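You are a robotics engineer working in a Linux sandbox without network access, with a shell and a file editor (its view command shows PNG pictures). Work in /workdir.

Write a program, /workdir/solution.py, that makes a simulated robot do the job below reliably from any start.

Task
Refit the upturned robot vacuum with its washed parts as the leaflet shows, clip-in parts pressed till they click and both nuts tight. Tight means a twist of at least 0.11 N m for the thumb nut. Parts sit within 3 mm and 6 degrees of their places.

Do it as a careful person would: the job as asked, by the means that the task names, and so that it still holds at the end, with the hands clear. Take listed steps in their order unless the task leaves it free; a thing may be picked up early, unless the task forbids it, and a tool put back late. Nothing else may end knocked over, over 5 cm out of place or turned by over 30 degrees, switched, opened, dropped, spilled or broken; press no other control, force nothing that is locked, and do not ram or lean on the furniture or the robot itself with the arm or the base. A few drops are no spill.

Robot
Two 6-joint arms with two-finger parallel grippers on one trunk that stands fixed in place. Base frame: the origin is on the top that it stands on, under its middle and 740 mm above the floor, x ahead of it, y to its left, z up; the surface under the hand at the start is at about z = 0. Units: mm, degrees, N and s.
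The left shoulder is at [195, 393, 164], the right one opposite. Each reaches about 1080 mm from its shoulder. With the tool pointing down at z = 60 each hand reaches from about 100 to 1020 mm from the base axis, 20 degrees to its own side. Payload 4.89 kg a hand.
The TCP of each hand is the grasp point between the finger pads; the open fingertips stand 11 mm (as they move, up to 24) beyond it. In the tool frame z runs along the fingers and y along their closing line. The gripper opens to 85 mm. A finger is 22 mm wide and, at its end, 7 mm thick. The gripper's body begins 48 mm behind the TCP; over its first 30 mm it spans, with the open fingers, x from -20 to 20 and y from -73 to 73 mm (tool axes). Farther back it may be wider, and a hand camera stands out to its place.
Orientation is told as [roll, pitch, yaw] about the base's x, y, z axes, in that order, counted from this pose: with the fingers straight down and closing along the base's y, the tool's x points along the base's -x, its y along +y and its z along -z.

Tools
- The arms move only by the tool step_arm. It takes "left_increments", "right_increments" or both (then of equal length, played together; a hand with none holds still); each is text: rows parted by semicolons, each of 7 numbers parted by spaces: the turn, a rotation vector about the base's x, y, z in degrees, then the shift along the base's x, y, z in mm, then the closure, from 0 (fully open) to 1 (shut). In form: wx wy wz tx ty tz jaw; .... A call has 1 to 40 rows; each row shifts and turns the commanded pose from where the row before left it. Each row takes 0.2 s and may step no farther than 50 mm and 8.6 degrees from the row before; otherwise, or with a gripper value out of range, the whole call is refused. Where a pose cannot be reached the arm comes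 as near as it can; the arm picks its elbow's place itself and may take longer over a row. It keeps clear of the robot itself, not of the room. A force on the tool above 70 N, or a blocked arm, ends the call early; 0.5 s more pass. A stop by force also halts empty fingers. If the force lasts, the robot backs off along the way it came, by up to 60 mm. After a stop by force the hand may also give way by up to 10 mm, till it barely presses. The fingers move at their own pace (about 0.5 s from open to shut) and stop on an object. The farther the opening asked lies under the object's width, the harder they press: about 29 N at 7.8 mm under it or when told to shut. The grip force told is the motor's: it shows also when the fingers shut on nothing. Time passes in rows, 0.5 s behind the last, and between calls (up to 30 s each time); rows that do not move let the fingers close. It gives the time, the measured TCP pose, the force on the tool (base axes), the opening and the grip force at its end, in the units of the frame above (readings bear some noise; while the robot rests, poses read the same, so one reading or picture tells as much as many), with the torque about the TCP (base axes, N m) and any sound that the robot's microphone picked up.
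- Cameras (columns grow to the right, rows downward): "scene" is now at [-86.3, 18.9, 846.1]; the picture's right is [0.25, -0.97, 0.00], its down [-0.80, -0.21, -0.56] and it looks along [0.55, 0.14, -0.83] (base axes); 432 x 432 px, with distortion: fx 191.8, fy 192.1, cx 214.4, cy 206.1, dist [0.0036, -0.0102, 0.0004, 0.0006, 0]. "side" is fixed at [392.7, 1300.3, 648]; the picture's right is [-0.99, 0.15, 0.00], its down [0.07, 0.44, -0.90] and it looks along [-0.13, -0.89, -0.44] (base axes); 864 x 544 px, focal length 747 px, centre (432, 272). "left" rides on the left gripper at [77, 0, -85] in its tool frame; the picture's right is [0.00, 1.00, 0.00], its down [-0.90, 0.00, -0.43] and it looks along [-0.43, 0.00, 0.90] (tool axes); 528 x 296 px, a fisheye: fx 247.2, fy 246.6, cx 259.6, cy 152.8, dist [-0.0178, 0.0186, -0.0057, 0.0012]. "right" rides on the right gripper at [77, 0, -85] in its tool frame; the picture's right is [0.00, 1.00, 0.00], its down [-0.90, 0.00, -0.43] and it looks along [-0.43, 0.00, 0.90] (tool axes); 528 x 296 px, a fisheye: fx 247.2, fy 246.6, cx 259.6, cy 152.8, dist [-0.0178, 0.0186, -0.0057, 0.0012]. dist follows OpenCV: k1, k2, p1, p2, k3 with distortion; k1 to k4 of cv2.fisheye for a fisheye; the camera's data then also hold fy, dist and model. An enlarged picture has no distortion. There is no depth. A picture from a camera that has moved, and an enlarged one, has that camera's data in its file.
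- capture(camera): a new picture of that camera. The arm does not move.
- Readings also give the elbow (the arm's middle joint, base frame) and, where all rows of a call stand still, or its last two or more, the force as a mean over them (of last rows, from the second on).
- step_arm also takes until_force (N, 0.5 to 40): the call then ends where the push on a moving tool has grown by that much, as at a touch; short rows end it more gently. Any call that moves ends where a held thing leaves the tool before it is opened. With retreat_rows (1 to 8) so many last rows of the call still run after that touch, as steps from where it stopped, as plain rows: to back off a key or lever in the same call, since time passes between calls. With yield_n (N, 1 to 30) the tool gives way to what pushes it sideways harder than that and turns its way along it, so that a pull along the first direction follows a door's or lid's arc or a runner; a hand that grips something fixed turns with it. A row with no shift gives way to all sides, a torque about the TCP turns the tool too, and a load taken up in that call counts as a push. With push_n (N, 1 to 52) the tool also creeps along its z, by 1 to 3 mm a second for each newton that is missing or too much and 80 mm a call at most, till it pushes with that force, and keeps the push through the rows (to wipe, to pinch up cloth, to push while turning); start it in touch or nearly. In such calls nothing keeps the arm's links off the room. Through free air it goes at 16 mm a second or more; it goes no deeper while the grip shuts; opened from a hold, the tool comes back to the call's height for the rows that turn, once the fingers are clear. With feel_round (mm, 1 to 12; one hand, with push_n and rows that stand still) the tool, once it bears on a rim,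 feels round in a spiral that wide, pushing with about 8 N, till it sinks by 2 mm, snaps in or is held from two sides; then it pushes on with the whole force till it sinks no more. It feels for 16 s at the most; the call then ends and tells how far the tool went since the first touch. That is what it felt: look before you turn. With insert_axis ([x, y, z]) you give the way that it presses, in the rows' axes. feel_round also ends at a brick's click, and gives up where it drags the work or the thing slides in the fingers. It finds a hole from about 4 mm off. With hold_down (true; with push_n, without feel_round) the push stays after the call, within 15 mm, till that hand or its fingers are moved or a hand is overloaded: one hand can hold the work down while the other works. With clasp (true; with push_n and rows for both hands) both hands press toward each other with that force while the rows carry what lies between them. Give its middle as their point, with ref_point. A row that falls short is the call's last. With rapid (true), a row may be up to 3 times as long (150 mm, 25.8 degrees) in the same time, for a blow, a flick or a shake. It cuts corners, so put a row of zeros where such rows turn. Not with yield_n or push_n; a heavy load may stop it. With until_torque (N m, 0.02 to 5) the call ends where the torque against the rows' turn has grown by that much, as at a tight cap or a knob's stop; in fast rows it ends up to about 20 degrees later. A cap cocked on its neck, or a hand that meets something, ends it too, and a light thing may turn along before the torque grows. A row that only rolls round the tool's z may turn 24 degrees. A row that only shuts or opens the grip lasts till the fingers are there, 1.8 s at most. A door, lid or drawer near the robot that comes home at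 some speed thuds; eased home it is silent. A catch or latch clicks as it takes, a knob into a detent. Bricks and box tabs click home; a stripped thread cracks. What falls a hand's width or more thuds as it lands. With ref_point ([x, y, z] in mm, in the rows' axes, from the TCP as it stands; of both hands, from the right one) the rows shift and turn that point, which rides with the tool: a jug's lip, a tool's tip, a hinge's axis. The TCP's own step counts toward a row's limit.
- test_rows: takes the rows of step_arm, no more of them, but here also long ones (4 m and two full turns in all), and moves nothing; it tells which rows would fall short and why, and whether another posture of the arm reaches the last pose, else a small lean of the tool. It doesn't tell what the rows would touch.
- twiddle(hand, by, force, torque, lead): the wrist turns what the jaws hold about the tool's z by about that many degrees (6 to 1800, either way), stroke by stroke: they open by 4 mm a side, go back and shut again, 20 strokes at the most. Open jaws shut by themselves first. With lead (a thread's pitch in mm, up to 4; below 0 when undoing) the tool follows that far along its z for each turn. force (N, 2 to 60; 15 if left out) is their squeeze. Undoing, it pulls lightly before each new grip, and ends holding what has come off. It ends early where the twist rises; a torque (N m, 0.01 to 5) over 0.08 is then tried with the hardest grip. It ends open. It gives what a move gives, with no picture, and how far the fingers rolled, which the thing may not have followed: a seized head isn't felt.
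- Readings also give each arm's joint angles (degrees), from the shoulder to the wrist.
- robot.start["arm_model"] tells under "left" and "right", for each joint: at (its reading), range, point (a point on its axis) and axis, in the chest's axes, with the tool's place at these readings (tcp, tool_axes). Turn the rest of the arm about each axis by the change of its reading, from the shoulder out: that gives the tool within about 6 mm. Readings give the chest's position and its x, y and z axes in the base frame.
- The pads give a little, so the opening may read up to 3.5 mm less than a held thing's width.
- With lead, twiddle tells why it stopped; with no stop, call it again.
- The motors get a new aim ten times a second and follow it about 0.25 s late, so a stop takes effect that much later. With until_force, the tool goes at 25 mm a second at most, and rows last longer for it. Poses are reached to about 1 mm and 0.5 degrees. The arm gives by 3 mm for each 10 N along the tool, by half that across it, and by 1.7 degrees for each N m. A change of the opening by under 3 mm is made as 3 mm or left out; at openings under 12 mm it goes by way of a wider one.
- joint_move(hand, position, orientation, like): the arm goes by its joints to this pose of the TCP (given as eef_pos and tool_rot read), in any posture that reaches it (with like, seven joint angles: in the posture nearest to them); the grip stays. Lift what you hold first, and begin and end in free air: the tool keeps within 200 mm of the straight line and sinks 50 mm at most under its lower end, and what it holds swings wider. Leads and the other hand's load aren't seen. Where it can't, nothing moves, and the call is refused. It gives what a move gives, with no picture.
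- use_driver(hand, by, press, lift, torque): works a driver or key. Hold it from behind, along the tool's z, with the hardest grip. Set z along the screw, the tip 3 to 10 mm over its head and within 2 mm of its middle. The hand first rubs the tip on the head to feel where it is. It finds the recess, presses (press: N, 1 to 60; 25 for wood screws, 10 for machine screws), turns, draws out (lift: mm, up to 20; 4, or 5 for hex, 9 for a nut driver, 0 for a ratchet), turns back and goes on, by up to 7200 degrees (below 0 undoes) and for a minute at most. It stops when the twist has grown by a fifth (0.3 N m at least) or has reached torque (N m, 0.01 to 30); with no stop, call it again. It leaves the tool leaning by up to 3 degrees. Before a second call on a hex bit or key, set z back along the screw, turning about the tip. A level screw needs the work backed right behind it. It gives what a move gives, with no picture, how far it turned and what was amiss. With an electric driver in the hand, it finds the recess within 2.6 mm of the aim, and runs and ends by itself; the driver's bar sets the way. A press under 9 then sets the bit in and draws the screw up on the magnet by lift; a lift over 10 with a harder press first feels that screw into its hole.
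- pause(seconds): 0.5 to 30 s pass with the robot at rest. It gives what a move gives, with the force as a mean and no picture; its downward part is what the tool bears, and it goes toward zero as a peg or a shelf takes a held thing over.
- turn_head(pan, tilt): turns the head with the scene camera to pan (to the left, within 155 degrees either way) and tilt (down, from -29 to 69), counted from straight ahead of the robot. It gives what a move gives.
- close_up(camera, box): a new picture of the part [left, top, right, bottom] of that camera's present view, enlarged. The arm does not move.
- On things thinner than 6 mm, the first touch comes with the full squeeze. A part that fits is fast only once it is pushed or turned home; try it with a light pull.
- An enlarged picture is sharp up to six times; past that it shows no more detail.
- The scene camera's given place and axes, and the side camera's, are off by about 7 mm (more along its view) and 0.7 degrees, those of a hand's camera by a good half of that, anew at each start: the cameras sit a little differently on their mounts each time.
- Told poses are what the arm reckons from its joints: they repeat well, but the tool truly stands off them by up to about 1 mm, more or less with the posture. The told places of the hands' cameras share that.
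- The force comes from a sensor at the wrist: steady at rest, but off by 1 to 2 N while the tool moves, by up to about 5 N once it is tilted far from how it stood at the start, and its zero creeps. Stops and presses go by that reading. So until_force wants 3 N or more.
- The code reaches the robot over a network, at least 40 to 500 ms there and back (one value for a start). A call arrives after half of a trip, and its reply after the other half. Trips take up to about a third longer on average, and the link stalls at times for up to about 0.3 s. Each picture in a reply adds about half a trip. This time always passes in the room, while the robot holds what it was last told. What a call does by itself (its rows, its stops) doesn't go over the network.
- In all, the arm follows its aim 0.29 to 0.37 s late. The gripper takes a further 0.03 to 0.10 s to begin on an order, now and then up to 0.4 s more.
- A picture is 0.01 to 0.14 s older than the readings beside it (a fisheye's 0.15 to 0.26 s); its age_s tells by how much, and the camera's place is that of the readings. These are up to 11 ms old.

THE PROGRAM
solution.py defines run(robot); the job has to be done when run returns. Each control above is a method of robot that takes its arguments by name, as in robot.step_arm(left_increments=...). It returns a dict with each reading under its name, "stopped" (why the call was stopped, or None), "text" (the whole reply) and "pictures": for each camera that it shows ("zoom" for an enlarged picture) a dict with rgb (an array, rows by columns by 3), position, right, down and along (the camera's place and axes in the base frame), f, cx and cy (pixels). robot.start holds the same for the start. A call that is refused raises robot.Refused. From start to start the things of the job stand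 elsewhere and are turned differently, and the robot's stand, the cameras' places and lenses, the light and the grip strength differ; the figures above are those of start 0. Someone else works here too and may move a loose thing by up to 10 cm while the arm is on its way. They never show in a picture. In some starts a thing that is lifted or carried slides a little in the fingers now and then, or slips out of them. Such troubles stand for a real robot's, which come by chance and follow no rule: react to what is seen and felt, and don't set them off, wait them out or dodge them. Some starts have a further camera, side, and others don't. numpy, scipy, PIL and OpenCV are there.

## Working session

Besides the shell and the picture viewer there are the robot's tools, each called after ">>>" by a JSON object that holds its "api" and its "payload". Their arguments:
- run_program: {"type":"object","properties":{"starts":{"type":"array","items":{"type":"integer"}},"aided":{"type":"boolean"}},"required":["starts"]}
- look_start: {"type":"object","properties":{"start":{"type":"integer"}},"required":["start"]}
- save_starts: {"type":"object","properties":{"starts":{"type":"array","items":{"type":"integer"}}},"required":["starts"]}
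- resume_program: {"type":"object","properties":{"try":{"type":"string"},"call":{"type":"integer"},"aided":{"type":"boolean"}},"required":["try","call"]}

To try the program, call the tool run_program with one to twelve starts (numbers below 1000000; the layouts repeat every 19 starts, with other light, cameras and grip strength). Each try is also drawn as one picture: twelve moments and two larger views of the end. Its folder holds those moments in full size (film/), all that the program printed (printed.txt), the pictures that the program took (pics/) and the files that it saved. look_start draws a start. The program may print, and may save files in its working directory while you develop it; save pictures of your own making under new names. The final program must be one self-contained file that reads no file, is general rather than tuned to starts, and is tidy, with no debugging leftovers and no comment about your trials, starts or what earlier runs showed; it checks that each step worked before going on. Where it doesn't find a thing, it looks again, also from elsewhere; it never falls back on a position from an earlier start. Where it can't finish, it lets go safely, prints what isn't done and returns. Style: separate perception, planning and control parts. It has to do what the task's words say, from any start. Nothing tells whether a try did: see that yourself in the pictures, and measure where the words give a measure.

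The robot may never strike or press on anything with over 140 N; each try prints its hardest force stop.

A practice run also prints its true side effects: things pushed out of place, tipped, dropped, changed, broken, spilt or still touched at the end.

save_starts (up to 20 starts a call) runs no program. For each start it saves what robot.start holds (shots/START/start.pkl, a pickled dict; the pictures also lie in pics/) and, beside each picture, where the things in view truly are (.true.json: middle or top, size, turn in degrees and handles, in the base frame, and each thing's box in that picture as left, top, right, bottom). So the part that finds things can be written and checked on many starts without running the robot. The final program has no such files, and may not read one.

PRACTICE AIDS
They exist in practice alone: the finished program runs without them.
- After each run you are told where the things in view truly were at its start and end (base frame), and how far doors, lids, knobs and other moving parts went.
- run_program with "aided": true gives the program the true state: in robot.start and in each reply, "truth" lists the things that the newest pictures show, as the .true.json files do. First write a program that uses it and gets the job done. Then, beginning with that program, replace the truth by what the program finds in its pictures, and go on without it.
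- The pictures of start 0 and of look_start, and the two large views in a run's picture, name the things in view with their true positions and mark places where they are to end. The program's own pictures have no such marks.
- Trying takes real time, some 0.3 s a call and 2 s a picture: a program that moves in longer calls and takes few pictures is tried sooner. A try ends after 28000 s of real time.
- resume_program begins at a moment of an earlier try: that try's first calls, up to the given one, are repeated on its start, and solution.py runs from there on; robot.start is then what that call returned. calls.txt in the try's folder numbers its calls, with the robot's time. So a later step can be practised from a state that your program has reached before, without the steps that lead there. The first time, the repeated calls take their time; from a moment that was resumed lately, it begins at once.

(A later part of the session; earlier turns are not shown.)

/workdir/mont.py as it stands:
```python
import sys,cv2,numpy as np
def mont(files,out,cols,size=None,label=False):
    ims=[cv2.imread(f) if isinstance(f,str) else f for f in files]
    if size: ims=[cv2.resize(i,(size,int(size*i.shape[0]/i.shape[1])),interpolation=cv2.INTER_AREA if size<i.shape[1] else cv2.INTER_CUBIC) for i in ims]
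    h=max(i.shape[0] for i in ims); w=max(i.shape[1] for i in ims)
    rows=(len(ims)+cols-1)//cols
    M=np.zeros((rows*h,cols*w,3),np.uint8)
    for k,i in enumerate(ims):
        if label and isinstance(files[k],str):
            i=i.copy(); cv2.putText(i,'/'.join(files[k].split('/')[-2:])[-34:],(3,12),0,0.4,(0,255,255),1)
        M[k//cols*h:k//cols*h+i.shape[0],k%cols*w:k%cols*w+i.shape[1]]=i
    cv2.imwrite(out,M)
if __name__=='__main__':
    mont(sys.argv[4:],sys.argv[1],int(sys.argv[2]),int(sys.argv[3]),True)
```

```bash
cd /workdir; cat src/30_perception.py dev.py hooks.py run_drop.py run1.py build.py
```

```text
# ======================================================================================
# Perception
# ======================================================================================

DIRECTIONS = 8      # edge directions told apart in a search
RESTING = np.array([20, 20, 0.6, 0.2, 0.2, 10])     # how far a resting thing may be from a first guess
LEANING = np.array([20, 20, 4, 6, 6, 10])           # the same for one that has fallen over
FINE = (2, 1.2, 0.8, 0.8)       # how far edges are looked for, step by step, round a good guess


def camera_pose(picture):
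    pose = np.eye(4)
    u, _, vt = np.linalg.svd(np.array([picture["right"], picture["down"], picture["along"]]).T)
    pose[:3, :3], pose[:3, 3] = u @ vt, picture["position"]
    return pose


@dataclass
class Fit:
    pose: np.ndarray
    support: float      # share of the outline in view that shows as edges
    amount: float       # number of outline points that do
    colour: float = 1.0

    @property
    def quality(self):
        return self.support * np.sqrt(self.colour) * min(1.0, self.amount / 20)

    @property
    def merit(self):
        """Ranks fits of one thing that lie in different ways; the likelier ways count for more."""
        odds = np.interp(tilt(self.pose), (2, 4, 100, 130), (1.08, 1, 1, 0.9))
        return odds * self.support * (self.colour * self.amount) ** 0.2


NOTHING = Fit(np.eye(4), 0, 0)


class View:
    """An enlarged picture from a hand's camera."""

    def __init__(self, picture, mount, distance, blockers):
        self.told = camera_pose(picture)
        self.camera = self.told @ twist(mount)
        self.focal, self.centre = picture["f"], np.array([picture["cx"], picture["cy"]]) - 0.5
        self.image = cv2.GaussianBlur(picture["rgb"].astype(np.float32), (0, 0), 0.8)
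        self.size = np.array(self.image.shape[1::-1])
        self.scale = self.focal / distance
        self.blockers = list(blockers)      # shapes, with their poses, that stand before the camera
        self._likeness = {}

    @property
    def eye(self):
        return self.camera[:3, 3]

    def pixels(self, points):
        """Where points given in the camera's frame show."""
        return points[..., :2] / np.maximum(points[..., 2:], 1.0) * self.focal + self.centre

    def inside(self, pixels, margin=5):
        return ((pixels > margin) & (pixels < self.size - 1 - margin)).all(-1)

    def free(self, points):
        """Which points of the room are in the picture and not behind a blocker."""
        seen = self.inside(self.pixels(carry(invert(self.camera), points)))
        for shape, pose in self.blockers:
            back = invert(pose)
            seen &= ~shape.hides(carry(back, points), carry(back, self.eye), 1.2)
        return seen

    def outline(self, shape, pose):
        points, tangents, weights = shape.outline(carry(invert(pose), self.eye))
        seen = self.free(carry(pose, points))
        return points[seen], tangents[seen], weights[seen]

    def normals(self, points, tangents):
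        """Directions in the picture across edges that are given in the camera's frame."""
        return unit(self.pixels(points + 0.1 * tangents) - self.pixels(points))[:, ::-1] * [1, -1]

    def edges_near(self, pixels, normals, reach):
        """The likeliest edge within reach across each pixel, and its contrast."""
        steps = np.arange(-np.ceil(reach) - 1, np.ceil(reach) + 1.1, 0.5)
        across = pixels[:, None] + normals[:, None] * steps[:, None]
        profile = 0
        for along in (-3, -1.5, 0, 1.5, 3):
            at = (across + along * normals[:, None, ::-1] * [1, -1]).astype(np.float32)
            profile = profile + cv2.remap(self.image, at[..., 0], at[..., 1], cv2.INTER_LINEAR,
                                          borderMode=cv2.BORDER_REPLICATE) / 5
        slope = np.linalg.norm(profile[:, 2:] - profile[:, :-2], axis=2)
        before, here, after = slope[:, :-2], slope[:, 1:-1], slope[:, 2:]
        contrast = here / (profile[:, 2:-2].mean(2) + 25) * ((here > before) & (here >= after))
        best = (np.sqrt(contrast) * np.exp(-0.5 * (steps[2:-2] / (0.6 * reach)) ** 2)).argmax(1)
        at = np.arange(len(best)), best
        between = 0.25 * (before[at] - after[at]) / np.minimum(before[at] - 2 * here[at] + after[at], -1e-6)
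        return pixels + normals * (steps[2:-2][best] + np.clip(between, -0.5, 0.5))[:, None], contrast[at]

    @cached_property
    def ridges(self):
        """For each direction, how surely an edge runs close by."""
        light = self.image.mean(2, keepdims=True) + 25
        du, dv = (cv2.Sobel(self.image, cv2.CV_32F, a, 1 - a) / (8 * light) for a in (1, 0))
        field = cv2.GaussianBlur(np.dstack([(du * du - dv * dv).sum(2), (2 * du * dv).sum(2)]), (0, 0), 0.8)
        power = np.linalg.norm(field, axis=2) + 1e-9
        strength = power / (power + 0.03 ** 2) * (power / cv2.dilate(power, np.ones((3, 3)))) ** 4
        width = 2 * int(round(1.2 * self.scale)) + 1
        kernel = cv2.getStructuringElement(cv2.MORPH_ELLIPSE, (width, width))
        layers = []
        for angle in np.arange(DIRECTIONS) * 2 * np.pi / DIRECTIONS:
            agreement = np.maximum(field @ np.float32([np.cos(angle), np.sin(angle)]) / power, 0) ** 3
            layers.append(cv2.GaussianBlur(cv2.dilate(strength * agreement, kernel), (0, 0), 0.6 * self.scale))
        return np.array(layers)

    @cached_property
    def tone(self):
        """Brightness, red over green and blue over green, all against the picture's grey."""
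        logs = np.log(cv2.GaussianBlur(self.image, (0, 0), 1.0) + 8)
        sample = logs[::4, ::4].reshape(-1, 3)
        logs -= np.median(sample[sample.min(1) >= np.percentile(sample.min(1), 45)], axis=0)
        return np.dstack([logs.mean(2), logs[..., 0] - logs[..., 1], logs[..., 2] - logs[..., 1]])

    def likeness(self, colour):
        if colour not in self._likeness:
            leeway = 0.1 + 0.3 * np.hypot(*colour[1:])
            gap = (self.tone - colour) / (0.4, leeway, leeway)
            self._likeness[colour] = np.exp(-0.5 * (gap ** 2).sum(2))
        return self._likeness[colour]

    def sample(self, layers, which, points, offsets):
        """Values of the layers where the points show after each offset; all in the camera's frame."""
        x, y, z = (np.float32(points[:, i]) + np.float32(offsets[:, i, None]) for i in range(3))
        z = np.float32(self.focal) / np.maximum(z, 1)
        u = np.clip(x * z + np.float32(self.centre[0] + 0.5), 0, self.size[0] - 1).astype(np.int32)
        v = np.clip(y * z + np.float32(self.centre[1] + 0.5), 0, self.size[1] - 1).astype(np.int32)
        return layers.ravel()[(which * self.size[1] + v) * self.size[0] + u]

    def colour_match(self, shape, pose, offsets=np.zeros((1, 3))):
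        """How well the shape's colours show at the pose, shifted by each offset."""
        back, values = invert(self.camera), []
        for colour, spots in shape.spots:
            points = carry(pose, spots)
            if len(offsets) == 1:
                points = points[self.free(points)]
            values.append(self.sample(self.likeness(colour), 0, carry(back, points), offsets @ back[:3, :3].T))
        values = np.hstack(values + [np.full((len(offsets), 1), 0.8)])
        return values.mean(1)

    def match(self, shape, pose, offsets, masked=False):
        """How well the shape shows at the pose, shifted by each offset."""
        points, tangents, weights = (self.outline(shape, pose) if masked
                                     else shape.outline(carry(invert(pose), self.eye)))
        if len(points) < 8:
            return np.zeros(len(offsets))
        some = np.linspace(0, len(points) - 1, min(len(points), 80)).astype(int)
        back = invert(self.camera)
        seen = back @ pose
        points, weights = carry(seen, points[some]), weights[some]
        normals = self.normals(points, tangents[some] @ seen[:3, :3].T)
        which = np.round(np.arctan2(normals[:, 1], normals[:, 0]) * DIRECTIONS / np.pi).astype(int) % DIRECTIONS
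        edges = self.sample(self.ridges, which, points, offsets @ back[:3, :3].T) @ weights / weights.sum()
        return edges * np.sqrt(self.colour_match(shape, pose, offsets))


class Trace:
    """A shape's outline, paired with the edges found near it in one view."""

    def __init__(self, view, shape, pose, reach):
        self.view = view
        self.points, tangents, self.weights = view.outline(shape, pose)
        self.count = self.weights.sum()
        if not len(self.points):
            self.found = self.normals = np.zeros((0, 2))
            self.scale = 1.0
            return
        seen = invert(view.camera) @ pose
        points = carry(seen, self.points)
        self.scale = view.focal / np.median(points[:, 2])
        self.normals = view.normals(points, tangents @ seen[:3, :3].T)
        self.found, contrast = view.edges_near(view.pixels(points), self.normals, max(2.0, reach * self.scale))
        self.weights = self.weights * np.clip((contrast - 0.015) / 0.03, 0, 1)

    def misfit(self, seen):
        """Distances in mm from the outline to its edges, for a pose in the camera's frame."""
        return ((self.view.pixels(carry(seen, self.points)) - self.found) * self.normals).sum(1) / self.scale

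    def fit(self, pose):
        close = np.abs(self.misfit(invert(self.view.camera) @ pose)) < 0.35 + 0.6 / self.scale
        amount = (self.weights * close).sum()
        return Fit(pose, amount / max(self.count, 1e-6), amount)


def adjust(traces, seen_from, values, spreads, reach):
    """One robust least-squares step; seen_from(values) gives each trace's pose in its camera's frame."""
    def misfit(v):
        return np.concatenate([trace.misfit(pose) for trace, pose in zip(traces, seen_from(v))])

    start = misfit(values)
    slopes = np.array([(misfit(values + 1e-3 * e) - start) / 1e-3 for e in np.eye(len(values))]).T
    trust = np.concatenate([trace.weights for trace in traces]) / 0.4 ** 2
    step = np.zeros(len(values))
    for _ in range(4):
        weights = trust / (1 + ((start + slopes @ step) / max(0.15, 0.25 * reach)) ** 2)
        step = -np.linalg.solve(slopes.T @ (slopes * weights[:, None]) + np.diag(1 / spreads ** 2),
                                slopes.T @ (weights * start) + values / spreads ** 2)
    return values + step


def refine(view, shape, guess, spreads=RESTING, frame=None, reaches=(3, 2, 1.2, 0.8), start=None):
    """Fits the shape's pose to the picture's edges. The spreads count in the axes of the frame."""
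    frame = shift(*guess[:3, 3]) if frame is None else frame
    rest, back = invert(frame) @ guess, invert(view.camera)
    values = np.zeros(6) if start is None else difference(np.eye(4), invert(frame) @ start @ invert(rest))
    for reach in reaches:
        trace = Trace(view, shape, frame @ twist(values) @ rest, reach)
        values = adjust([trace], lambda v: [back @ frame @ twist(v) @ rest], values, spreads, reach)
    fit = trace.fit(frame @ twist(values) @ rest)
    fit.colour = view.colour_match(shape, fit.pose)[0]
    return fit


def peaks(found, count, apart, pose_of=lambda item: item):
    """The best of the scored items, no two closer than the given distance."""
    best = []
    for _, item in sorted(found, key=lambda pair: -pair[0]):
        if all(np.linalg.norm(pose_of(item)[:3, 3] - pose_of(other)[:3, 3]) > apart for other in best):
            best.append(item)
            if len(best) == count:
                break
    return best


def search(view, shape, period, centre, span, count=5, yaw=0.0, fallen=None):
    """Fits of a shape that rests on the level of the centre, within the span round it; best first.

    It stands upright, unless the turn by which it has fallen over is given.
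    """
    pitch, tile = 2.5, 80
    rest, spreads = (np.eye(4), RESTING) if fallen is None else (shape.resting(fallen), LEANING)
    steps = np.arange(-tile / 2, tile / 2, pitch)
    offsets = np.array(grid(steps, steps, 0))
    turns = yaw + np.linspace(0, period, int(np.radians(period) * shape.radius / 3.5) + 1, endpoint=False)
    tiles = np.arange(-np.ceil(span / tile - 0.5), np.ceil(span / tile - 0.5) + 1) * tile
    found = []
    for middle in centre + np.array(grid(tiles, tiles, 0)):
        pixels = view.pixels(carry(invert(view.camera), middle + offsets))
        some = offsets[view.inside(pixels) & (np.abs(middle + offsets - centre).max(1) <= span)]
        for turn in turns if len(some) > 1 else ():
            pose = shift(*middle) @ spin(Z, turn) @ rest
            scores = view.match(shape, pose, some)
            found += [(scores[i], shift(*some[i]) @ pose) for i in np.argsort(-scores)[:3 if period else 60]]
    fits = [refine(view, shape, pose, spreads) for pose in peaks(found, 12, 6)]
    return peaks([(fit.quality, fit) for fit in fits], count, 18, lambda fit: fit.pose)


def calibrate(views, poses, shape):
    """A camera's error on its mount, from views of the vacuum and its pose in each of them."""
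    told, vacuum = [view.told for view in views], raised(level(poses[0]), -poses[0][2, 3])
    spreads = np.r_[[5, 5, 5, 0.6, 0.6, 0.6], [20, 20, 0.5, 0.05, 0.05, 5],
                    np.tile([0.4, 0.4, 0.4, 0.08, 0.08, 0.08], len(views))]

    def seen_from(v):
        return [invert(stepped(camera @ twist(v[:6]), v[12 + 6 * i:18 + 6 * i])) @ stepped(vacuum, v[6:12])
                for i, camera in enumerate(told)]

    traces = [Trace(view, shape, pose, 0.8) for view, pose in zip(views, poses)]
    values = np.zeros(len(spreads))
    for reach in (40, 10, 3, 1, 0.6, 0.6):
        values = adjust(traces, seen_from, values, spreads, reach)
    strays = np.abs(values[12:]).reshape(-1, 6)[:, :3].max()
    return values[:6], level(stepped(vacuum, values[6:12])), strays


def fit_slid(view, shape, expected, pinch):
    """Fits a part that may have slid down between the pads; pinch is the tool's frame at the fingertips."""
    fits = [refine(view, shape, raised(expected, -slide), np.array([0.3, 0.5, leeway, 0.3, 0.3, 0.5]), pinch, FINE[1:])
            for slide, leeway in [(0, 0.3)] + [(slide, 1.2) for slide in np.arange(3, 16, 1.5)]]
    best = max(fits, key=lambda fit: fit.support)
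    return best if best.support > fits[0].support + 0.07 else fits[0]


def fit_swung(view, shape, expected, pinch):
    """Fits a part that has slid and swung. Of two poses that look alike, the nearer one is taken."""
    offsets = np.array([(x, 0, z) for x in np.arange(-14, 15, 1.5) for z in np.arange(-4, 20, 1.5)]) @ pinch[:3, :3].T
    found = []
    for turn in range(-60, 61, 3):
        pose = pinch @ spin(Y, turn) @ invert(pinch) @ expected
        scores = view.match(shape, pose, offsets, masked=True)
        found.append((scores.max(), shift(*offsets[scores.argmax()]) @ pose))
    fits = [refine(view, shape, expected, np.array([8, 0.6, 8, 0.8, 15, 0.8]), pinch, FINE, start)
            for start in [expected] + peaks(found, 6, 1.0)]
    return max(fits, key=lambda fit: fit.support - 0.003 * np.abs(difference(expected, fit.pose)).max())
import pickle, traceback, functools, sys
np.set_printoptions(precision=2, suppress=True, linewidth=170)
_DEV = []; _print = print
def print(*a, **k):
    if not _DEV: _DEV.append(open("dev.txt", "w"))
    _print(*a, file=_DEV[0], flush=True)
    if a and str(a[0]).startswith(("Stopped", "The hands", "  SETBACK", "END", "Not")): _print(*[str(x)[:160] for x in a])
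_N = [0]; JOB = []; SPY = []
def brief(p): return np.r_[p[:3, 3], heading(p)].round(1)
def note(label, fit):
    _N[0] += 1
    if fit is None or not hasattr(fit, "view"):
        print("  [-] %s nothing" % label); return
    view, shape, pose = fit.view, fit.shape, fit.seen
    print("  [%d] %s %s tilt %.1f s%.2f n%.0f c%.2f" % (_N[0], label, brief(pose), tilt(pose), fit.support, fit.amount, fit.colour))
    im = np.ascontiguousarray((255 * (view.image[..., ::-1] / 255.) ** .75).astype(np.uint8))
    t = Trace(view, shape, pose, .8); seen = invert(view.camera) @ pose
    if len(t.points):
        ok = (np.abs(t.misfit(seen)) < .35 + .6 / t.scale) & (t.weights > .05)
        for u, o in zip(view.pixels(carry(seen, t.points)), ok):
            cv2.circle(im, tuple(int(a * 16) for a in u), 18, (0, 255, 0) if o else (255, 0, 255), -1, cv2.LINE_AA, 4)
    cv2.putText(im, "%d %s s%.2f c%.2f" % (_N[0], label, fit.support, fit.colour), (3, im.shape[0] - 8), 0, .55, (0, 255, 255), 1)
    cv2.imwrite("n%03d.jpg" % _N[0], im)
    pickle.dump(dict(label=label, pic=view.serial, camera=view.camera, scale=view.scale, pose=pose, hand=view.hand_state, support=fit.support,
                     fitted=len(JOB[0].scout.fitted), vacuum=JOB[0].scout.vacuum), open("n%03d.pkl" % _N[0], "wb"))
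_refine = refine; LAST = []
def refine(view, shape, *a, **k):
    fit = _refine(view, shape, *a, **k); fit.view, fit.shape, fit.seen = view, shape, fit.pose; LAST[:] = LAST[-3:] + [fit]; return fit
_search = search; SEARCHED = []
def search(*a, **k):
    SEARCHED[:] = _search(*a, **k); return list(SEARCHED)
_calibrate = calibrate
def calibrate(views, poses, shape):
    r = _calibrate(views, poses, shape); print("  mount", r[0].round(2), "vacuum", brief(r[1]), "strays", round(r[2], 2), "views", len(views)); return r
def hook(cls, name, after=None, before=None):
    f = getattr(cls, name)
    @functools.wraps(f)
    def g(self, *a, **k):
        if before: before(self, *a, **k)
        try: r = f(self, *a, **k)
        except Setback as e:
            if not hasattr(e, "told"): e.told = 1; print("  SETBACK in %s #%d: %s" % (name, SPY[0].count, e))
            raise
        if after: after(self, r, *a, **k)
        return r
    setattr(cls, name, g)
def _seen(self, v, *a): v.serial = self.robot.count; v.hand_state = (self.side, self.width, self.pose)
hook(Hand, "look", _seen)
def snapshot(label, hand=None):
    hand = hand or JOB[0].hand
    v = hand.look(carry(hand.pose, 100 * Z), 250); f = Fit(np.eye(4), 0, 0); f.view, f.shape, f.seen = v, NUT.shape, np.eye(4); note(label, f)
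class Spy:
    def __init__(s, robot, start=None): s.robot, s.start, s.count, s.log = robot, start or robot.start, 0, open("log.txt", "w"); s.Refused = robot.Refused; SPY.append(s); s.last = s.start
    def __getattr__(s, name):
        def call(**kw):
            r = getattr(s.robot, name)(**kw); s.count += 1
            side = JOB[0].hand.side if JOB else "right"; other = "left" if side == "right" else "right"
            text = " | ".join(l for l in r["text"].split("\n") if not l.startswith((other, "chest", "head ")))
            s.log.write("#%d %s %s\n   -> %s\n" % (s.count, name, {k: (v if len(str(v)) < 150 else "%d rows .. %s" % (v.count(";") + 1, v[-50:])) for k, v in kw.items()}, text)); s.log.flush()
            if "time" in r: s.last = r
            if r.get("stopped") and "as much as was asked" not in r["stopped"]: print("  STOPPED #%d" % s.count, r["stopped"])
            if r.get("heard"): print("  HEARD #%d" % s.count, r["heard"])
            return r
        return call
hook(Scout, "find_vacuum", lambda s, r: note("vacuum", r))
hook(Scout, "calibrate")
hook(Scout, "survey", before=lambda s, side, *a: print("  survey", side, a, "#%d" % SPY[0].count))
hook(Scout, "remembered", lambda s, r, kind: note("rough " + kind.name, r))
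hook(Scout, "rough_place")
hook(Scout, "spot", lambda s, r, kind, pose: note(("spot " if r else "MISSED ") + kind.name, r or (SEARCHED[0] if SEARCHED else None)))
hook(Scout, "anchor", lambda s, r, *a: note("anchor", r))
def _grip(s, r, kind, grasp):
    fit = LAST[-1]; expected = centred(s.hand.pose, grasp)
    note(("gripped " if r else "NOT GRIPPED ") + kind.name, fit)
    print("   width", s.hand.width, "grip", s.hand.reading("grip_force"), "vs expected", difference(invert(s.hand.pose) @ expected, invert(s.hand.pose) @ fit.seen))
hook(Scout, "check_grip", _grip)
def _load(s, r, load):
    note("held " + load.kind.name, r)
    print("   slide", difference(load.gripped, invert(s.hand.pose) @ r.pose), "width", s.hand.width, "SLID" if np.abs(difference(load.gripped, load.held)).max() > 1 else "")
hook(Scout, "check_load", _load)
def _seat(s, r, kind, pose): note("seated " + kind.name, r); print("   off", difference(pose, r.pose))
hook(Scout, "check_seat", _seat)
REF = [np.eye(4)]
def state(h): return "#%d" % SPY[0].count, difference(REF[0], h.pose).round(1), h.reading("wrist_force"), h.width
def _setref(s, goal): REF[0] = goal @ invert(s.load.held)
hook(Job, "lower", lambda s, r, goal: print("  lower ->", r), _setref)
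def _gref(s, kind, grasp): REF[0] = grasp.tool; print("  grip by", s.hand.side, "yaw %.0f lean %.0f" % (tool_yaw(REF[0]), 180 - tilt(REF[0])), "#%d" % SPY[0].count)
hook(Job, "grip", lambda s, r, *a: s.load or print("  GRIP FAILED", *state(s.hand)), _gref)
hook(Hand, "feel", lambda s, r, legs, force: r and print("    feel", force, r, *state(s)))
hook(Hand, "feel_round", lambda s, r: print("    FEEL_ROUND", *state(s), s.reply["text"].split("\n")[-2:]))
hook(Hand, "twiddle", lambda s, r, *a: print("    twiddle", r, *state(s)))
hook(Job, "push_home", lambda s, r, *a: print("  pushed to %.1f" % r))
hook(Job, "drag_closer", lambda s, r, kind, pose: print("  DRAG", brief(pose), brief(r)))
hook(Job, "put_back", lambda s, r: snapshot("put back"), before=lambda s: print("  PUT BACK"))
for _n in ("take", "put_in", "secure", "line_up", "tighten", "begin"): hook(Job, _n)
hook(Job, "recover", before=lambda s: (print("  RECOVER", brief(s.hand.pose), "t=%.1f" % SPY[0].last["time"]), snapshot("trouble")))
def _fit(s, kind, seat):
    print("==", kind.name, seat, "#%d" % SPY[0].count, "t=%.0f" % SPY[0].last["time"])
hook(Job, "fit", before=_fit)
_init = Job.__init__
def _newinit(s, robot): JOB.append(s); _init(s, robot)
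Job.__init__ = _newinit
def _final(s):
    if s.load: return
    s.hand.opening = WIDEST
    view = s.scout.overlook(carry(s.scout.vacuum, TOP * Z), 300, 170)
    cv2.imwrite("final.jpg", view.image[..., ::-1].astype(np.uint8))
    print("END fitted", len(s.scout.fitted), "t=%.0f" % SPY[0].last["time"])
hook(Job, "withdraw", before=_final)
_rng = [None]; _dropped = []
_line_up = Job.line_up
def _dropping(s, seat):
    hand = s.hand
    if seat + (s.load.kind.name,) not in _dropped and s.load.kind in DROP:
        _dropped.append(seat + (s.load.kind.name,))
        rng = _rng[0]; a = rng.uniform(0, 360); t = rng.uniform(*TILT)
        kind = s.load.kind
        if kind.clamps and kind.period:
            ax = (hand.pose @ s.load.held @ spin(Z, kind.clamps[0].turn))[:3, 1]; a = np.degrees(np.arctan2(ax[1], ax[0])) + rng.uniform(-15, 15) + 180 * rng.integers(2)
        for k in (1, -1, 0):
            goal = stepped(hand.aim, np.r_[0, 0, 55, k * t * np.cos(np.radians(a)), k * t * np.sin(np.radians(a)), 0])
            goal = shift(*((hand.aim @ s.load.held)[:2, 3] - (goal @ s.load.held)[:2, 3]), 0) @ goal
            if hand.can_go([goal]): break
        hand.go(raised(hand.aim, 45), goal)
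        print("  INJECT", kind.name, "tilt %.0f" % (k * t), "#%d" % SPY[0].count)
        hand.opening = hand.width + 14
        hand.play([hand.aim] * 3 + [raised(hand.aim, 20)])
    return _line_up(s, seat)
Job.line_up = _dropping
DROP = [kind for kind, _ in LEAFLET]; TILT = (10, 40)
def run(robot):
    spy = Spy(robot); job = Job(spy); _rng[0] = np.random.default_rng(int(abs(robot.start["right_eef_pos"][0]) * 10))
    job.persist(job.begin)
    global ATTEMPTS; ATTEMPTS = 3
    for kind, seat in LEAFLET:
        try: job.persist(job.fit, kind, seat)
        except Setback as e:
            print("Not fitted", kind.name, e)
            try: job.persist(job.withdraw)
            except Setback: pass
            job.turn_to_next()
    job.persist(job.withdraw)
_run = run
def run(robot): _run(Spy(robot))
import glob,sys
parts=[open(f).read().strip() for f in sorted(glob.glob('/workdir/src/*.py'))]
text='\n\n\n'.join(parts)+'\n'
open('/workdir/core.py','w').write(text)
for extra in sys.argv[1:]: text+='\n\n'+open('/workdir/'+extra).read()
if len(sys.argv)>1 or 'def run(' in text: open('/workdir/solution.py','w').write(text)
```

```bash
cd /workdir; ls runs | tail -5; wc -l runs/023_start3/dev.txt; grep -n -i "setback\|drop\|END\|FIT " runs/023_start3/dev.txt | cut -c1-200 | head -100
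```

```text
020_start36
020_start37
022_start32
023_start3
023_start7
682 runs/023_start3/dev.txt
12:  SETBACK in put_in #37: the battery pack slipped out of the fingers
40:  SETBACK in put_in #94: the battery cover slipped out of the fingers
64:  SETBACK in line_up #134: the battery cover slipped out of the fingers
73:END fitted 1 t=327
83:  SETBACK in put_in #222: the green roller slipped out of the fingers
108:  SETBACK in put_in #265: the orange roller slipped out of the fingers
133:  SETBACK in put_in #313: the roller guard slipped out of the fingers
158:  SETBACK in put_in #357: the drive module slipped out of the fingers
192:  SETBACK in put_in #414: the drive module slipped out of the fingers
218:  SETBACK in put_in #453: the dust cup slipped out of the fingers
246:  SETBACK in put_in #502: the pleated filter slipped out of the fingers
274:  SETBACK in put_in #551: the foam filter slipped out of the fingers
301:  SETBACK in put_in #598: the dust lid slipped out of the fingers
327:  SETBACK in put_in #640: the castor slipped out of the fingers
351:  SETBACK in put_in #676: the side brush slipped out of the fingers
377:  SETBACK in put_in #721: the side brush slipped out of the fingers
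387:  SETBACK in line_up #734: the side brush slipped out of the fingers
408:  SETBACK in secure #768: the side brush is not in its seat
410:END fitted 12 t=1392
420:  SETBACK in put_in #788: the thumb nut slipped out of the fingers
425:  SETBACK in take #802: no hand reaches the thumb nut
431:  SETBACK in take #818: the left hand was stopped on its way
433:END fitted 12 t=1514
443:  SETBACK in put_in #841: the thumb nut slipped out of the fingers
459:  SETBACK in take #862: the thumb nut could not be gripped
475:  SETBACK in take #886: the thumb nut could not be gripped
477:END fitted 12 t=1642
489:  SETBACK in put_in #910: the mop disc slipped out of the fingers
502:  SETBACK in line_up #943: the left hand does not reach the seat of the mop disc
512:  SETBACK in line_up #960: the left hand does not reach the seat of the mop disc
526:  SETBACK in put_in #986: the mop disc slipped out of the fingers
531:  SETBACK in take #999: no hand reaches the mop disc
536:  SETBACK in take #1014: no hand reaches the mop disc
538:END fitted 12 t=1948
550:  SETBACK in put_in #1036: the mop pad slipped out of the fingers
565:  SETBACK in secure #1062: the mop pad is not in its seat
628:  SETBACK in put_in #1157: the mop pad does not go in
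645:  SETBACK in rough_place #1182: the mop pad is not to be seen
662:  SETBACK in rough_place #1202: the mop pad is not to be seen
679:  SETBACK in rough_place #1222: the mop pad is not to be seen
681:END fitted 12 t=2316
682:END fitted 12 t=2326
```

```bash
cd /workdir; sed -n 30,76p runs/023_start3/dev.txt | cut -c1-220; echo ...; sed -n 368,545p runs/023_start3/dev.txt | cut -c1-220
```

```text
  [-] rough battery cover nothing
  survey left ((array([55.,  0.,  0.]), 370),) #62
  [12] rough battery cover [210.8 392.6   4.3   1.5] tilt 0.1 s0.89 n72 c0.86
    feel 3 True #79 [-215.   387.2  -38.5   -7.4   17.1 -133.8] [0.3, 0.0, 2.8] 14.0
  DRAG [210.8 392.6   4.3   1.5] [235.7 393.2   4.2   1.5]
  [13] spot battery cover [230.6 392.1   4.5   1.3] tilt 0.0 s1.00 n78 c0.84
  grip by right yaw -89 lean 0 #86
  [14] gripped battery cover [ 230.6  391.8    4.4 -178.5] tilt 0.3 s1.00 n37 c0.81
   width 48.1 grip 30.9 vs expected [-0.2  -0.11  0.07  0.    0.    0.05]
  INJECT battery cover tilt 12 #93
  SETBACK in put_in #94: the battery cover slipped out of the fingers
  RECOVER [225.4 394.4 125.7  90.8] t=166.7
  [15] trouble [0. 0. 0. 0.] tilt 0.0 s0.00 n0 c1.00
== battery cover (78, 0, 62.0) #97 t=171
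  [16] spot battery cover [231.3 392.4   4.7   0.7] tilt 0.0 s1.00 n78 c0.86
  grip by right yaw -89 lean 0 #101
  [17] gripped battery cover [231.5 392.4   4.5   0.7] tilt 0.0 s1.00 n39 c0.80
   width 48.1 grip 29.9 vs expected [ 0.01  0.09  0.23  0.   -0.01  0.03]
  [18] held battery cover [438.5  21.3 112.  179.7] tilt 0.2 s1.00 n37 c0.54
   slide [-0.53 -0.4  -0.06  0.   -0.01 -0.08] width 48.1 
  [19] anchor [360.1   1.    0.   -0.1] tilt 0.0 s0.96 n291 c0.80
    feel 6 True #113 [-0.1  0.5  4.8 -0.1  0.  -0.2] [1.1, -0.2, 1.8] 48.1
  lower -> False
  [20] held battery cover [438.5  21.5 111.4 179.7] tilt 0.2 s1.00 n37 c0.47
   slide [-0.45 -0.52 -0.06 -0.   -0.03 -0.07] width 48.1 
  [21] anchor [360.2   1.    0.   -0.1] tilt 0.0 s0.94 n288 c0.80
    feel 6 True #122 [ 0.3 -0.3  4.5  0.1 -0.2 -0.1] [0.6, -0.6, 0.5] 48.1
  lower -> False
  [22] held battery cover [438.   20.6 111.7 179.8] tilt 0.2 s1.00 n37 c0.46
   slide [-0.28 -0.51  0.03  0.01 -0.09 -0.13] width 48.1 
  [23] anchor [360.1   1.   -0.   -0. ] tilt 0.0 s0.95 n287 c0.80
    feel 6 True #131 [-0.1  0.3  4.6  0.2  0.1 -0.1] [0.7, -0.5, 0.9] 48.1
  lower -> False
  STOPPED #134 stopped in row 4 (right hand): the held thing left the tool; the commanded pose is now the measured one
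  SETBACK in line_up #134: the battery cover slipped out of the fingers
  RECOVER [438.1  21.1 138.4 -90.2] t=229.0
  [24] trouble [0. 0. 0. 0.] tilt 0.0 s0.00 n0 c1.00
== battery cover (78, 0, 62.0) #137 t=233
  [25] spot battery cover [240.6 295.4  15.1  90.6] tilt 39.4 s0.78 n26 c0.75
    feel 3 True #169 [-192.5  293.2  -10.6   -7.5   17.8 -134. ] [0.7, 0.5, 2.7] 14.3
  DRAG [240.6 295.4  15.1  90.6] [241.1 247.4  54.4 -89.4]
  mount [-2.54 -4.06  4.64  0.04  0.37 -0.2 ] vacuum [360.2  -0.5  -0.   -0.1] strays 0.24 views 5
Not fitted battery cover row 3 steps farther than a row can; nothing moved
END fitted 1 t=327
== green roller (-21, 0, 48.5) #205 t=332
  [-] rough green roller nothing
  survey left ((array([55.,  0.,  0.]), 370),) #205
...
== side brush (89, 89, 66.0) #705 t=1287
  [-] rough side brush nothing
  survey left ((array([55.,  0.,  0.]), 370),) #705
  [143] rough side brush [479.9 244.    4.    1.4] tilt 0.0 s0.94 n60 c0.86
  [144] spot side brush [480.1 243.    4.1   1.3] tilt 0.0 s1.00 n65 c0.45
  grip by right yaw 1 lean 0 #714
  [145] gripped side brush [480.  243.3   4.2   1.7] tilt 0.1 s0.94 n39 c0.39
   width 26.0 grip 37.2 vs expected [ 0.01 -0.1  -0.06  0.   -0.   -0.06]
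  INJECT side brush tilt 12 #720
  SETBACK in put_in #721: the side brush slipped out of the fingers
  RECOVER [ 484.8  239.6  129.2 -177.8] t=1313.4
  [146] trouble [0. 0. 0. 0.] tilt 0.0 s0.00 n0 c1.00
== side brush (89, 89, 66.0) #724 t=1317
  [147] spot side brush [481.6 243.5   4.1 120.2] tilt 0.0 s0.99 n65 c0.44
  grip by right yaw 0 lean 0 #728
  [148] gripped side brush [481.6 243.4   4.2   0.3] tilt 0.2 s0.99 n43 c0.34
   width 26.0 grip 30.7 vs expected [-0.07  0.02 -0.09 -0.   -0.    0.04]
  STOPPED #734 stopped in row 5 (right hand): the held thing left the tool; the commanded pose is now the measured one
  HEARD #734 thud
  SETBACK in line_up #734: the side brush slipped out of the fingers
  RECOVER [ 477.8  192.5  149.9 -179.7] t=1331.4
  [149] trouble [0. 0. 0. 0.] tilt 0.0 s0.00 n0 c1.00
== side brush (89, 89, 66.0) #737 t=1335
  [150] spot side brush [480.7 243.7   4.1  32.8] tilt 0.0 s0.91 n58 c0.42
  [151] spot side brush [480.7 243.7   4.1  20.8] tilt 0.0 s0.95 n62 c0.32
  grip by right yaw -39 lean 0 #744
  [152] gripped side brush [480.8 243.3   4.2 141.3] tilt 0.2 s0.99 n37 c0.28
   width 24.7 grip 29.9 vs expected [-0.3  -0.09 -0.09  0.    0.   -0.57]
  [153] held side brush [ 459.7  106.6  132.3 -120. ] tilt 0.3 s0.99 n37 c0.45
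   slide [ 0.14 -0.22  0.1   0.03  0.01 -0.13] width 24.7 
  [154] anchor [360.2   0.9   0.3  -0.1] tilt 0.0 s0.75 n249 c0.80
    feel 6 True #754 [ 0.7  0.3 10.1  0.2  0.2  0. ] [-0.7, 0.6, -1.1] 23.9
  lower -> True
    feel 6 True #759 [  0.1   0.1  20.2   0.2   0.  -59.2] [0.4, 1.5, 0.8] 12.5
  pushed to 11.6
    feel 6 True #763 [  0.1   0.1  20.1   0.2   0.  -59.2] [-0.1, 0.5, 1.3] 12.5
    feel 20 True #764 [  0.5   0.5  20.    0.2   0.1 -59.2] [0.0, 1.1, 2.0] 12.5
  pushed to 11.4
  [155] seated side brush [ 449.3   89.9   66.3 -112.7] tilt 0.0 s0.38 n23 c0.71
   off [ 0.06  0.14 -0.    0.02 -0.01  7.38]
  SETBACK in secure #768: the side brush is not in its seat
Not fitted side brush the side brush is not in its seat
END fitted 12 t=1392
== thumb nut (89, -89, 80.5) #772 t=1396
  [-] rough thumb nut nothing
  survey left ((array([55.,  0.,  0.]), 370),) #772
  [157] rough thumb nut [320.  262.1   4.2   0. ] tilt 0.0 s0.86 n45 c0.83
  [158] spot thumb nut [319.4 261.    4.2   0. ] tilt 0.0 s0.93 n50 c0.54
  grip by right yaw 0 lean 0 #781
  [159] gripped thumb nut [ 319.3  260.9    4.1 -179.9] tilt 0.2 s0.96 n33 c0.18
   width 24.7 grip 30.5 vs expected [ 0.05  0.02  0.08 -0.    0.    0.  ]
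  INJECT thumb nut tilt 32 #787
  SETBACK in put_in #788: the thumb nut slipped out of the fingers
  RECOVER [331.4 267.8 125.2 175.7] t=1423.1
  [160] trouble [0. 0. 0. 0.] tilt 0.0 s0.00 n0 c1.00
== thumb nut (89, -89, 80.5) #791 t=1427
  [161] spot thumb nut [302.1 228.5  15.5  36.2] tilt 90.1 s0.98 n55 c0.65
  SETBACK in take #802: no hand reaches the thumb nut
  RECOVER [397.7 448.  327.5 179.8] t=1454.2
  [162] trouble [0. 0. 0. 0.] tilt 0.0 s0.00 n0 c1.00
== thumb nut (89, -89, 80.5) #804 t=1457
  [163] spot thumb nut [ 301.9  228.3   15.1 -145.3] tilt 89.1 s0.98 n32 c0.83
  STOPPED #818 stopped in row 15 (left hand): the force on the tool passed its limit at 86 N (the readings are from after the stop); the commanded pose is now the measured one
  SETBACK in take #818: the left hand was stopped on its way
Not fitted thumb nut the left hand was stopped on its way
END fitted 12 t=1514
== thumb nut (89, 89, 80.5) #824 t=1518
  [-] rough thumb nut nothing
  survey left ((array([55.,  0.,  0.]), 370),) #824
  [165] rough thumb nut [321.7 219.3   4.3  -0. ] tilt 0.0 s0.73 n40 c0.63
  [166] spot thumb nut [320.7 218.4   4.2   0. ] tilt 0.0 s0.93 n50 c0.55
  grip by right yaw -0 lean 0 #834
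  [167] gripped thumb nut [321.4 218.8   4.2 180. ] tilt 0.1 s0.90 n31 c0.29
   width 24.7 grip 37.4 vs expected [-0.62 -0.   -0.01  0.    0.    0.  ]
  INJECT thumb nut tilt 18 #840
  SETBACK in put_in #841: the thumb nut slipped out of the fingers
  RECOVER [ 321.   227.2  125.2 -180. ] t=1557.8
  [168] trouble [0. 0. 0. 0.] tilt 0.0 s0.00 n0 c1.00
== thumb nut (89, 89, 80.5) #844 t=1562
  [169] spot thumb nut [322.  217.9   4.    0. ] tilt 0.0 s0.97 n52 c0.52
  grip by right yaw -0 lean 0 #848
    feel 5 True #849 [-0.2  0.   6.5  0.   0.1  0. ] [0.4, 0.4, 0.9] 34.8
  GRIP FAILED #850 [ 0.2  0.1 72.1  0.   0.1  0. ] [0.3, 0.9, -1.0] 34.8
  [170] spot thumb nut [321.9 218.4   4.    0. ] tilt 0.0 s0.99 n54 c0.57
  grip by right yaw 90 lean 0 #854
    feel 5 True #855 [ 0.5 -0.1 19.6 -0.   0.2  0.1] [-0.1, 0.8, 1.8] 34.8
  GRIP FAILED #856 [ 0.6 -0.2 71.4 -0.   0.1  0.1] [0.3, 0.7, -0.3] 34.8
  [171] spot thumb nut [322.  218.    4.1   0. ] tilt 0.0 s0.96 n52 c0.41
  grip by right yaw 30 lean 0 #860
    feel 5 True #861 [ 0.3 -0.1 19.4  0.2  0.3  0.3] [-0.3, 0.4, 1.2] 34.8
  GRIP FAILED #862 [ 0.  -0.1 72.   0.1  0.3  0.3] [-0.4, 1.2, -0.3] 34.8
  SETBACK in take #862: the thumb nut could not be gripped
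  RECOVER [ 322.   217.9  102.4 -149.7] t=1594.9
  [172] trouble [0. 0. 0. 0.] tilt 0.0 s0.00 n0 c1.00
== thumb nut (89, 89, 80.5) #865 t=1600
  [173] spot thumb nut [321.5 217.9   4.    0. ] tilt 0.0 s0.95 n52 c0.48
  grip by right yaw -60 lean 0 #870
    feel 5 True #871 [ 0.2  0.9  6.  -0.2 -0.1  0.5] [-0.9, 0.4, 1.6] 34.8
  GRIP FAILED #873 [ 0.2  0.4 72.1 -0.1 -0.2  0. ] [0.4, 0.9, -0.8] 34.8
  [174] spot thumb nut [321.7 217.8   3.9   0. ] tilt 0.0 s0.96 n51 c0.33
  grip by right yaw -30 lean 0 #877
    feel 5 True #878 [ 0.3  1.   6.6 -0.  -0.2 -0.1] [-0.6, 0.6, 0.3] 34.8
  GRIP FAILED #879 [ 0.   0.7 72.1  0.1 -0.3  0. ] [-0.1, 1.3, -0.4] 34.8
  [175] spot thumb nut [322.  218.1   4.    0. ] tilt 0.0 s0.97 n53 c0.22
  grip by right yaw 60 lean 0 #884
    feel 5 True #885 [ 0.8  0.2 19.7  0.3  0.1 -0.2] [0.4, 0.8, 0.9] 34.8
  GRIP FAILED #886 [ 0.6  0.3 71.8  0.3  0.1 -0.2] [0.3, 0.5, -0.4] 34.8
  SETBACK in take #886: the thumb nut could not be gripped
Not fitted thumb nut the thumb nut could not be gripped
END fitted 12 t=1642
== mop disc (-79, -97, 48.75) #890 t=1647
  [-] rough mop disc nothing
  survey left ((array([55.,  0.,  0.]), 370),) #890
  [177] rough mop disc [210.1 429.5   4.4  -0. ] tilt 0.0 s0.36 n32 c0.58
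  survey right ((array([55.,  0.,  0.]), 370),) #895
  [178] rough mop disc [ 317.2 -251.5    3.8    0. ] tilt 0.0 s0.84 n70 c0.70
  [179] spot mop disc [ 316.6 -252.1    4.1    0. ] tilt 0.0 s0.91 n78 c0.77
  grip by right yaw 0 lean 0 #903
  [180] gripped mop disc [ 316.2 -251.9    4.   179.8] tilt 0.1 s0.91 n48 c0.69
   width 17.9 grip 28.3 vs expected [ 0.42 -0.04  0.04 -0.    0.   -0.  ]
  INJECT mop disc tilt 15 #909
  SETBACK in put_in #910: the mop disc slipped out of the fingers
  RECOVER [ 322.9 -240.1  149.8  179.4] t=1679.4
  [181] trouble [0. 0. 0. 0.] tilt 0.0 s0.00 n0 c1.00
== mop disc (-79, -97, 48.75) #913 t=1683
  [182] spot mop disc [ 280.  -333.1   33.6 -172.9] tilt 178.2 s0.89 n59 c0.81
  [183] spot mop disc [ 284.3 -332.2   -2.9 -168.7] tilt 14.3 s0.89 n69 c0.90
  [184] spot mop disc [ 279.4 -333.5   36.8 -118.9] tilt 179.8 s0.99 n68 c0.92
  [185] spot mop disc [ 279.  -330.5   -4.7  -77.2] tilt 7.6 s0.89 n65 c0.88
  [186] spot mop disc [ 279.6 -333.7   36.6 -103.2] tilt 179.7 s0.99 n66 c0.92
  [187] spot mop disc [ 279.5 -333.4   37.3  -95.9] tilt 179.6 s0.99 n70 c0.82
  grip by left yaw -0 lean 25 #936
  [188] gripped mop disc [ 280.  -333.7   37.7   -0.3] tilt 177.9 s0.88 n51 c0.21
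   width 52.0 grip 30.1 vs expected [-0.67  0.19 -0.16  1.8  -0.55 -0.85]
  SETBACK in line_up #943: the left hand does not reach the seat of the mop disc
  RECOVER [ 273.5 -333.7   45.1  179.5] t=1765.1
  [189] trouble [0. 0. 0. 0.] tilt 0.0 s0.00 n0 c1.00
  PUT BACK
  [190] held mop disc [ 280.1 -333.   144.2   -0.4] tilt 178.1 s0.93 n50 c0.28
   slide [ 0.1   0.46  0.08  0.    0.02 -0.  ] width 52.0 
    feel 3.5 True #951 [ 42.6  85.7  31.3 -52.5  49.2  78.9] [1.2, 0.8, -0.5] 52.0
    feel 3.5 True #955 [ 38.2  80.1  32.1 -97.3  -2.3 151. ] [-2.9, -1.0, -1.8] 52.0
  [191] put back [0. 0. 0. 0.] tilt 0.0 s0.00 n0 c1.00
== mop disc (-79, -97, 48.75) #957 t=1800
  SETBACK in line_up #960: the left hand does not reach the seat of the mop disc
Not fitted mop disc the left hand does not reach the seat of the mop disc
    feel 3.5 True #961 [ 38.1  80.2  32.2 -97.4  -2.3 150.9] [-2.8, -1.4, -2.1] 52.0
== mop disc (-79, 97, 48.75) #966 t=1820
  [-] rough mop disc nothing
  survey left ((array([55.,  0.,  0.]), 370),) #966
  [193] rough mop disc [312.3 227.2   4.1   0. ] tilt 0.0 s0.43 n38 c0.46
  survey right ((array([55.,  0.,  0.]), 370),) #969
  [194] rough mop disc [ 326.  -407.8    4.     0. ] tilt 0.0 s0.76 n67 c0.65
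  [195] spot mop disc [ 326.5 -406.8    4.2    0. ] tilt 0.0 s0.92 n79 c0.82
  grip by right yaw 0 lean 0 #979
  [196] gripped mop disc [ 326.4 -407.1    4.2 -179.9] tilt 0.1 s0.94 n45 c0.68
   width 17.9 grip 27.7 vs expected [ 0.03  0.11 -0.06 -0.01 -0.    0.  ]
  INJECT mop disc tilt 21 #985
  SETBACK in put_in #986: the mop disc slipped out of the fingers
  RECOVER [ 310.1 -398.3  149.9 -178.2] t=1867.0
  [197] trouble [0. 0. 0. 0.] tilt 0.0 s0.00 n0 c1.00
== mop disc (-79, 97, 48.75) #989 t=1871
  [198] spot mop disc [ 303.8 -418.2    5.8 -148.1] tilt 36.8 s0.97 n85 c0.89
  SETBACK in take #999: no hand reaches the mop disc
  RECOVER [ 397.8  448.2  327.7 -180. ] t=1893.6
  [199] trouble [0. 0. 0. 0.] tilt 0.0 s0.00 n0 c1.00
== mop disc (-79, 97, 48.75) #1001 t=1896
  [200] spot mop disc [ 303.1 -419.2    5.8 -137.8] tilt 36.7 s0.98 n85 c0.88
  SETBACK in take #1014: no hand reaches the mop disc
Not fitted mop disc no hand reaches the mop disc
END fitted 12 t=1948
== mop pad (-79, -97, 74) #1018 t=1952
  [-] rough mop pad nothing
  survey left ((array([55.,  0.,  0.]), 370),) #1018
  [202] rough mop pad [308.  220.3   4.3  -0. ] tilt 0.0 s0.45 n53 c0.16
  survey right ((array([55.,  0.,  0.]), 370),) #1021
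  [203] rough mop pad [ 238.6 -374.8    4.1    0. ] tilt 0.0 s0.73 n88 c0.75
  [204] spot mop pad [ 237.5 -375.4    4.4   -0. ] tilt 0.0 s0.85 n99 c0.79
```

```bash
cd /workdir; sed -n 1,30p runs/023_start3/dev.txt | cut -c1-220; python3 mont.py /tmp/m.png 3 520 runs/023_start3/n018.jpg runs/023_start3/n019.jpg runs/023_start3/n022.jpg runs/023_start3/n024.jpg runs/023_start3/n025.jpg runs/023_start3/final.jpg; grep -h "lower -> " -B1 runs/020_start*/dev.txt | grep -A1 "48\.[0-9]$" | grep -v "^--" | head -40
```

```text
  survey left () #0
  survey right () #5
  [1] vacuum [361.7   3.8  -3.1   0.3] tilt 0.2 s0.87 n527 c0.80
  mount [-2.11  0.79 -3.65  0.25 -0.11  0.46] vacuum [360.    0.5   0.1  -0.1] strays 0.26 views 5
== battery pack (78, 0, 24) #26 t=52
  [2] rough battery pack [271.6 398.4   5.2   0.6] tilt 0.1 s0.95 n104 c0.73
  [3] spot battery pack [268.5 397.7   4.2   1.3] tilt 0.1 s1.00 n110 c0.41
  grip by right yaw -89 lean 0 #30
  [4] gripped battery pack [ 268.4  397.8    4.2 -178.8] tilt 0.1 s0.93 n59 c0.50
   width 6.0 grip 37.0 vs expected [ 0.19  0.35 -0.06  0.   -0.01 -0.07]
  INJECT battery pack tilt 16 #36
  SETBACK in put_in #37: the battery pack slipped out of the fingers
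  RECOVER [285.1 395.6 160.7  90.8] t=76.1
  [5] trouble [0. 0. 0. 0.] tilt 0.0 s0.00 n0 c1.00
== battery pack (78, 0, 24) #40 t=80
  [6] spot battery pack [265.7 400.6   4.3   7.1] tilt 0.1 s1.00 n110 c0.39
  grip by right yaw -83 lean 0 #44
  [7] gripped battery pack [265.7 400.4   4.3   7.2] tilt 0.4 s1.00 n63 c0.54
   width 6.0 grip 37.0 vs expected [ 0.19  0.25  0.06 -0.01 -0.01 -0.06]
  [8] held battery pack [438.1  21.  112.1 180. ] tilt 0.2 s0.99 n62 c0.18
   slide [-0.33 -0.78 -0.06  0.13 -0.11 -0.13] width 6.0 
  [9] anchor [360.2   1.1  -0.2  -0.1] tilt 0.0 s0.95 n343 c0.80
    feel 6 True #54 [-0.1  0.1  0.7 -0.   0.2 -0. ] [0.0, 0.1, -1.1] 6.0
  lower -> True
    feel 6 True #59 [-0.  -0.1 -1.  -0.   0.1 -0. ] [-0.3, 0.6, 1.2] 14.8
  pushed to 0.8
  [10] seated battery pack [438.6   1.5  23.8 179.3] tilt 0.1 s0.86 n78 c0.53
   off [ 0.47  0.51 -0.04 -0.01 -0.06 -0.6 ]
== battery cover (78, 0, 62.0) #62 t=122
  [-] rough battery cover nothing
    feel 38 True #107 [-0.   0.1 -1.1  0.7  0.1  0.2] [0.6, 0.9, 1.1] 48.0
  lower -> True
    feel 38 True #101 [-0.   0.7 -0.7  0.  -0.   0.3] [0.1, -0.3, 1.6] 48.1
  lower -> True
    feel 38 True #174 [ 0.3 -0.2 -1.2 -0.1 -0.1 -0. ] [-0.8, 0.9, 1.7] 48.1
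  lower -> True
    feel 38 True #68 [ 0.1  0.1 -1.2  0.4  0.   0. ] [-0.5, 1.0, 0.8] 48.0
  lower -> True
    feel 38 True #65 [ 0.1  0.2  0.2 -0.   0.1 -0.1] [0.6, -0.1, 0.8] 48.0
  lower -> True
    feel 38 True #70 [ 0.5 -0.3 -4.8  1.1  0.   0.1] [-0.2, 0.6, 1.4] 48.0
  lower -> True
    feel 38 True #82 [ 0.1  0.7 -1.1  0.1 -0.  -0. ] [-0.3, 0.2, 2.3] 48.1
  lower -> True
    feel 38 True #65 [-0.3  0.8 -1.5  0.6  0.  -0.2] [0.0, 1.1, -1.2] 48.1
  lower -> True
    feel 38 True #82 [ 0.3  0.6 -1.6  0.2  0.   0.3] [0.8, -0.2, 1.4] 48.0
  lower -> True
```

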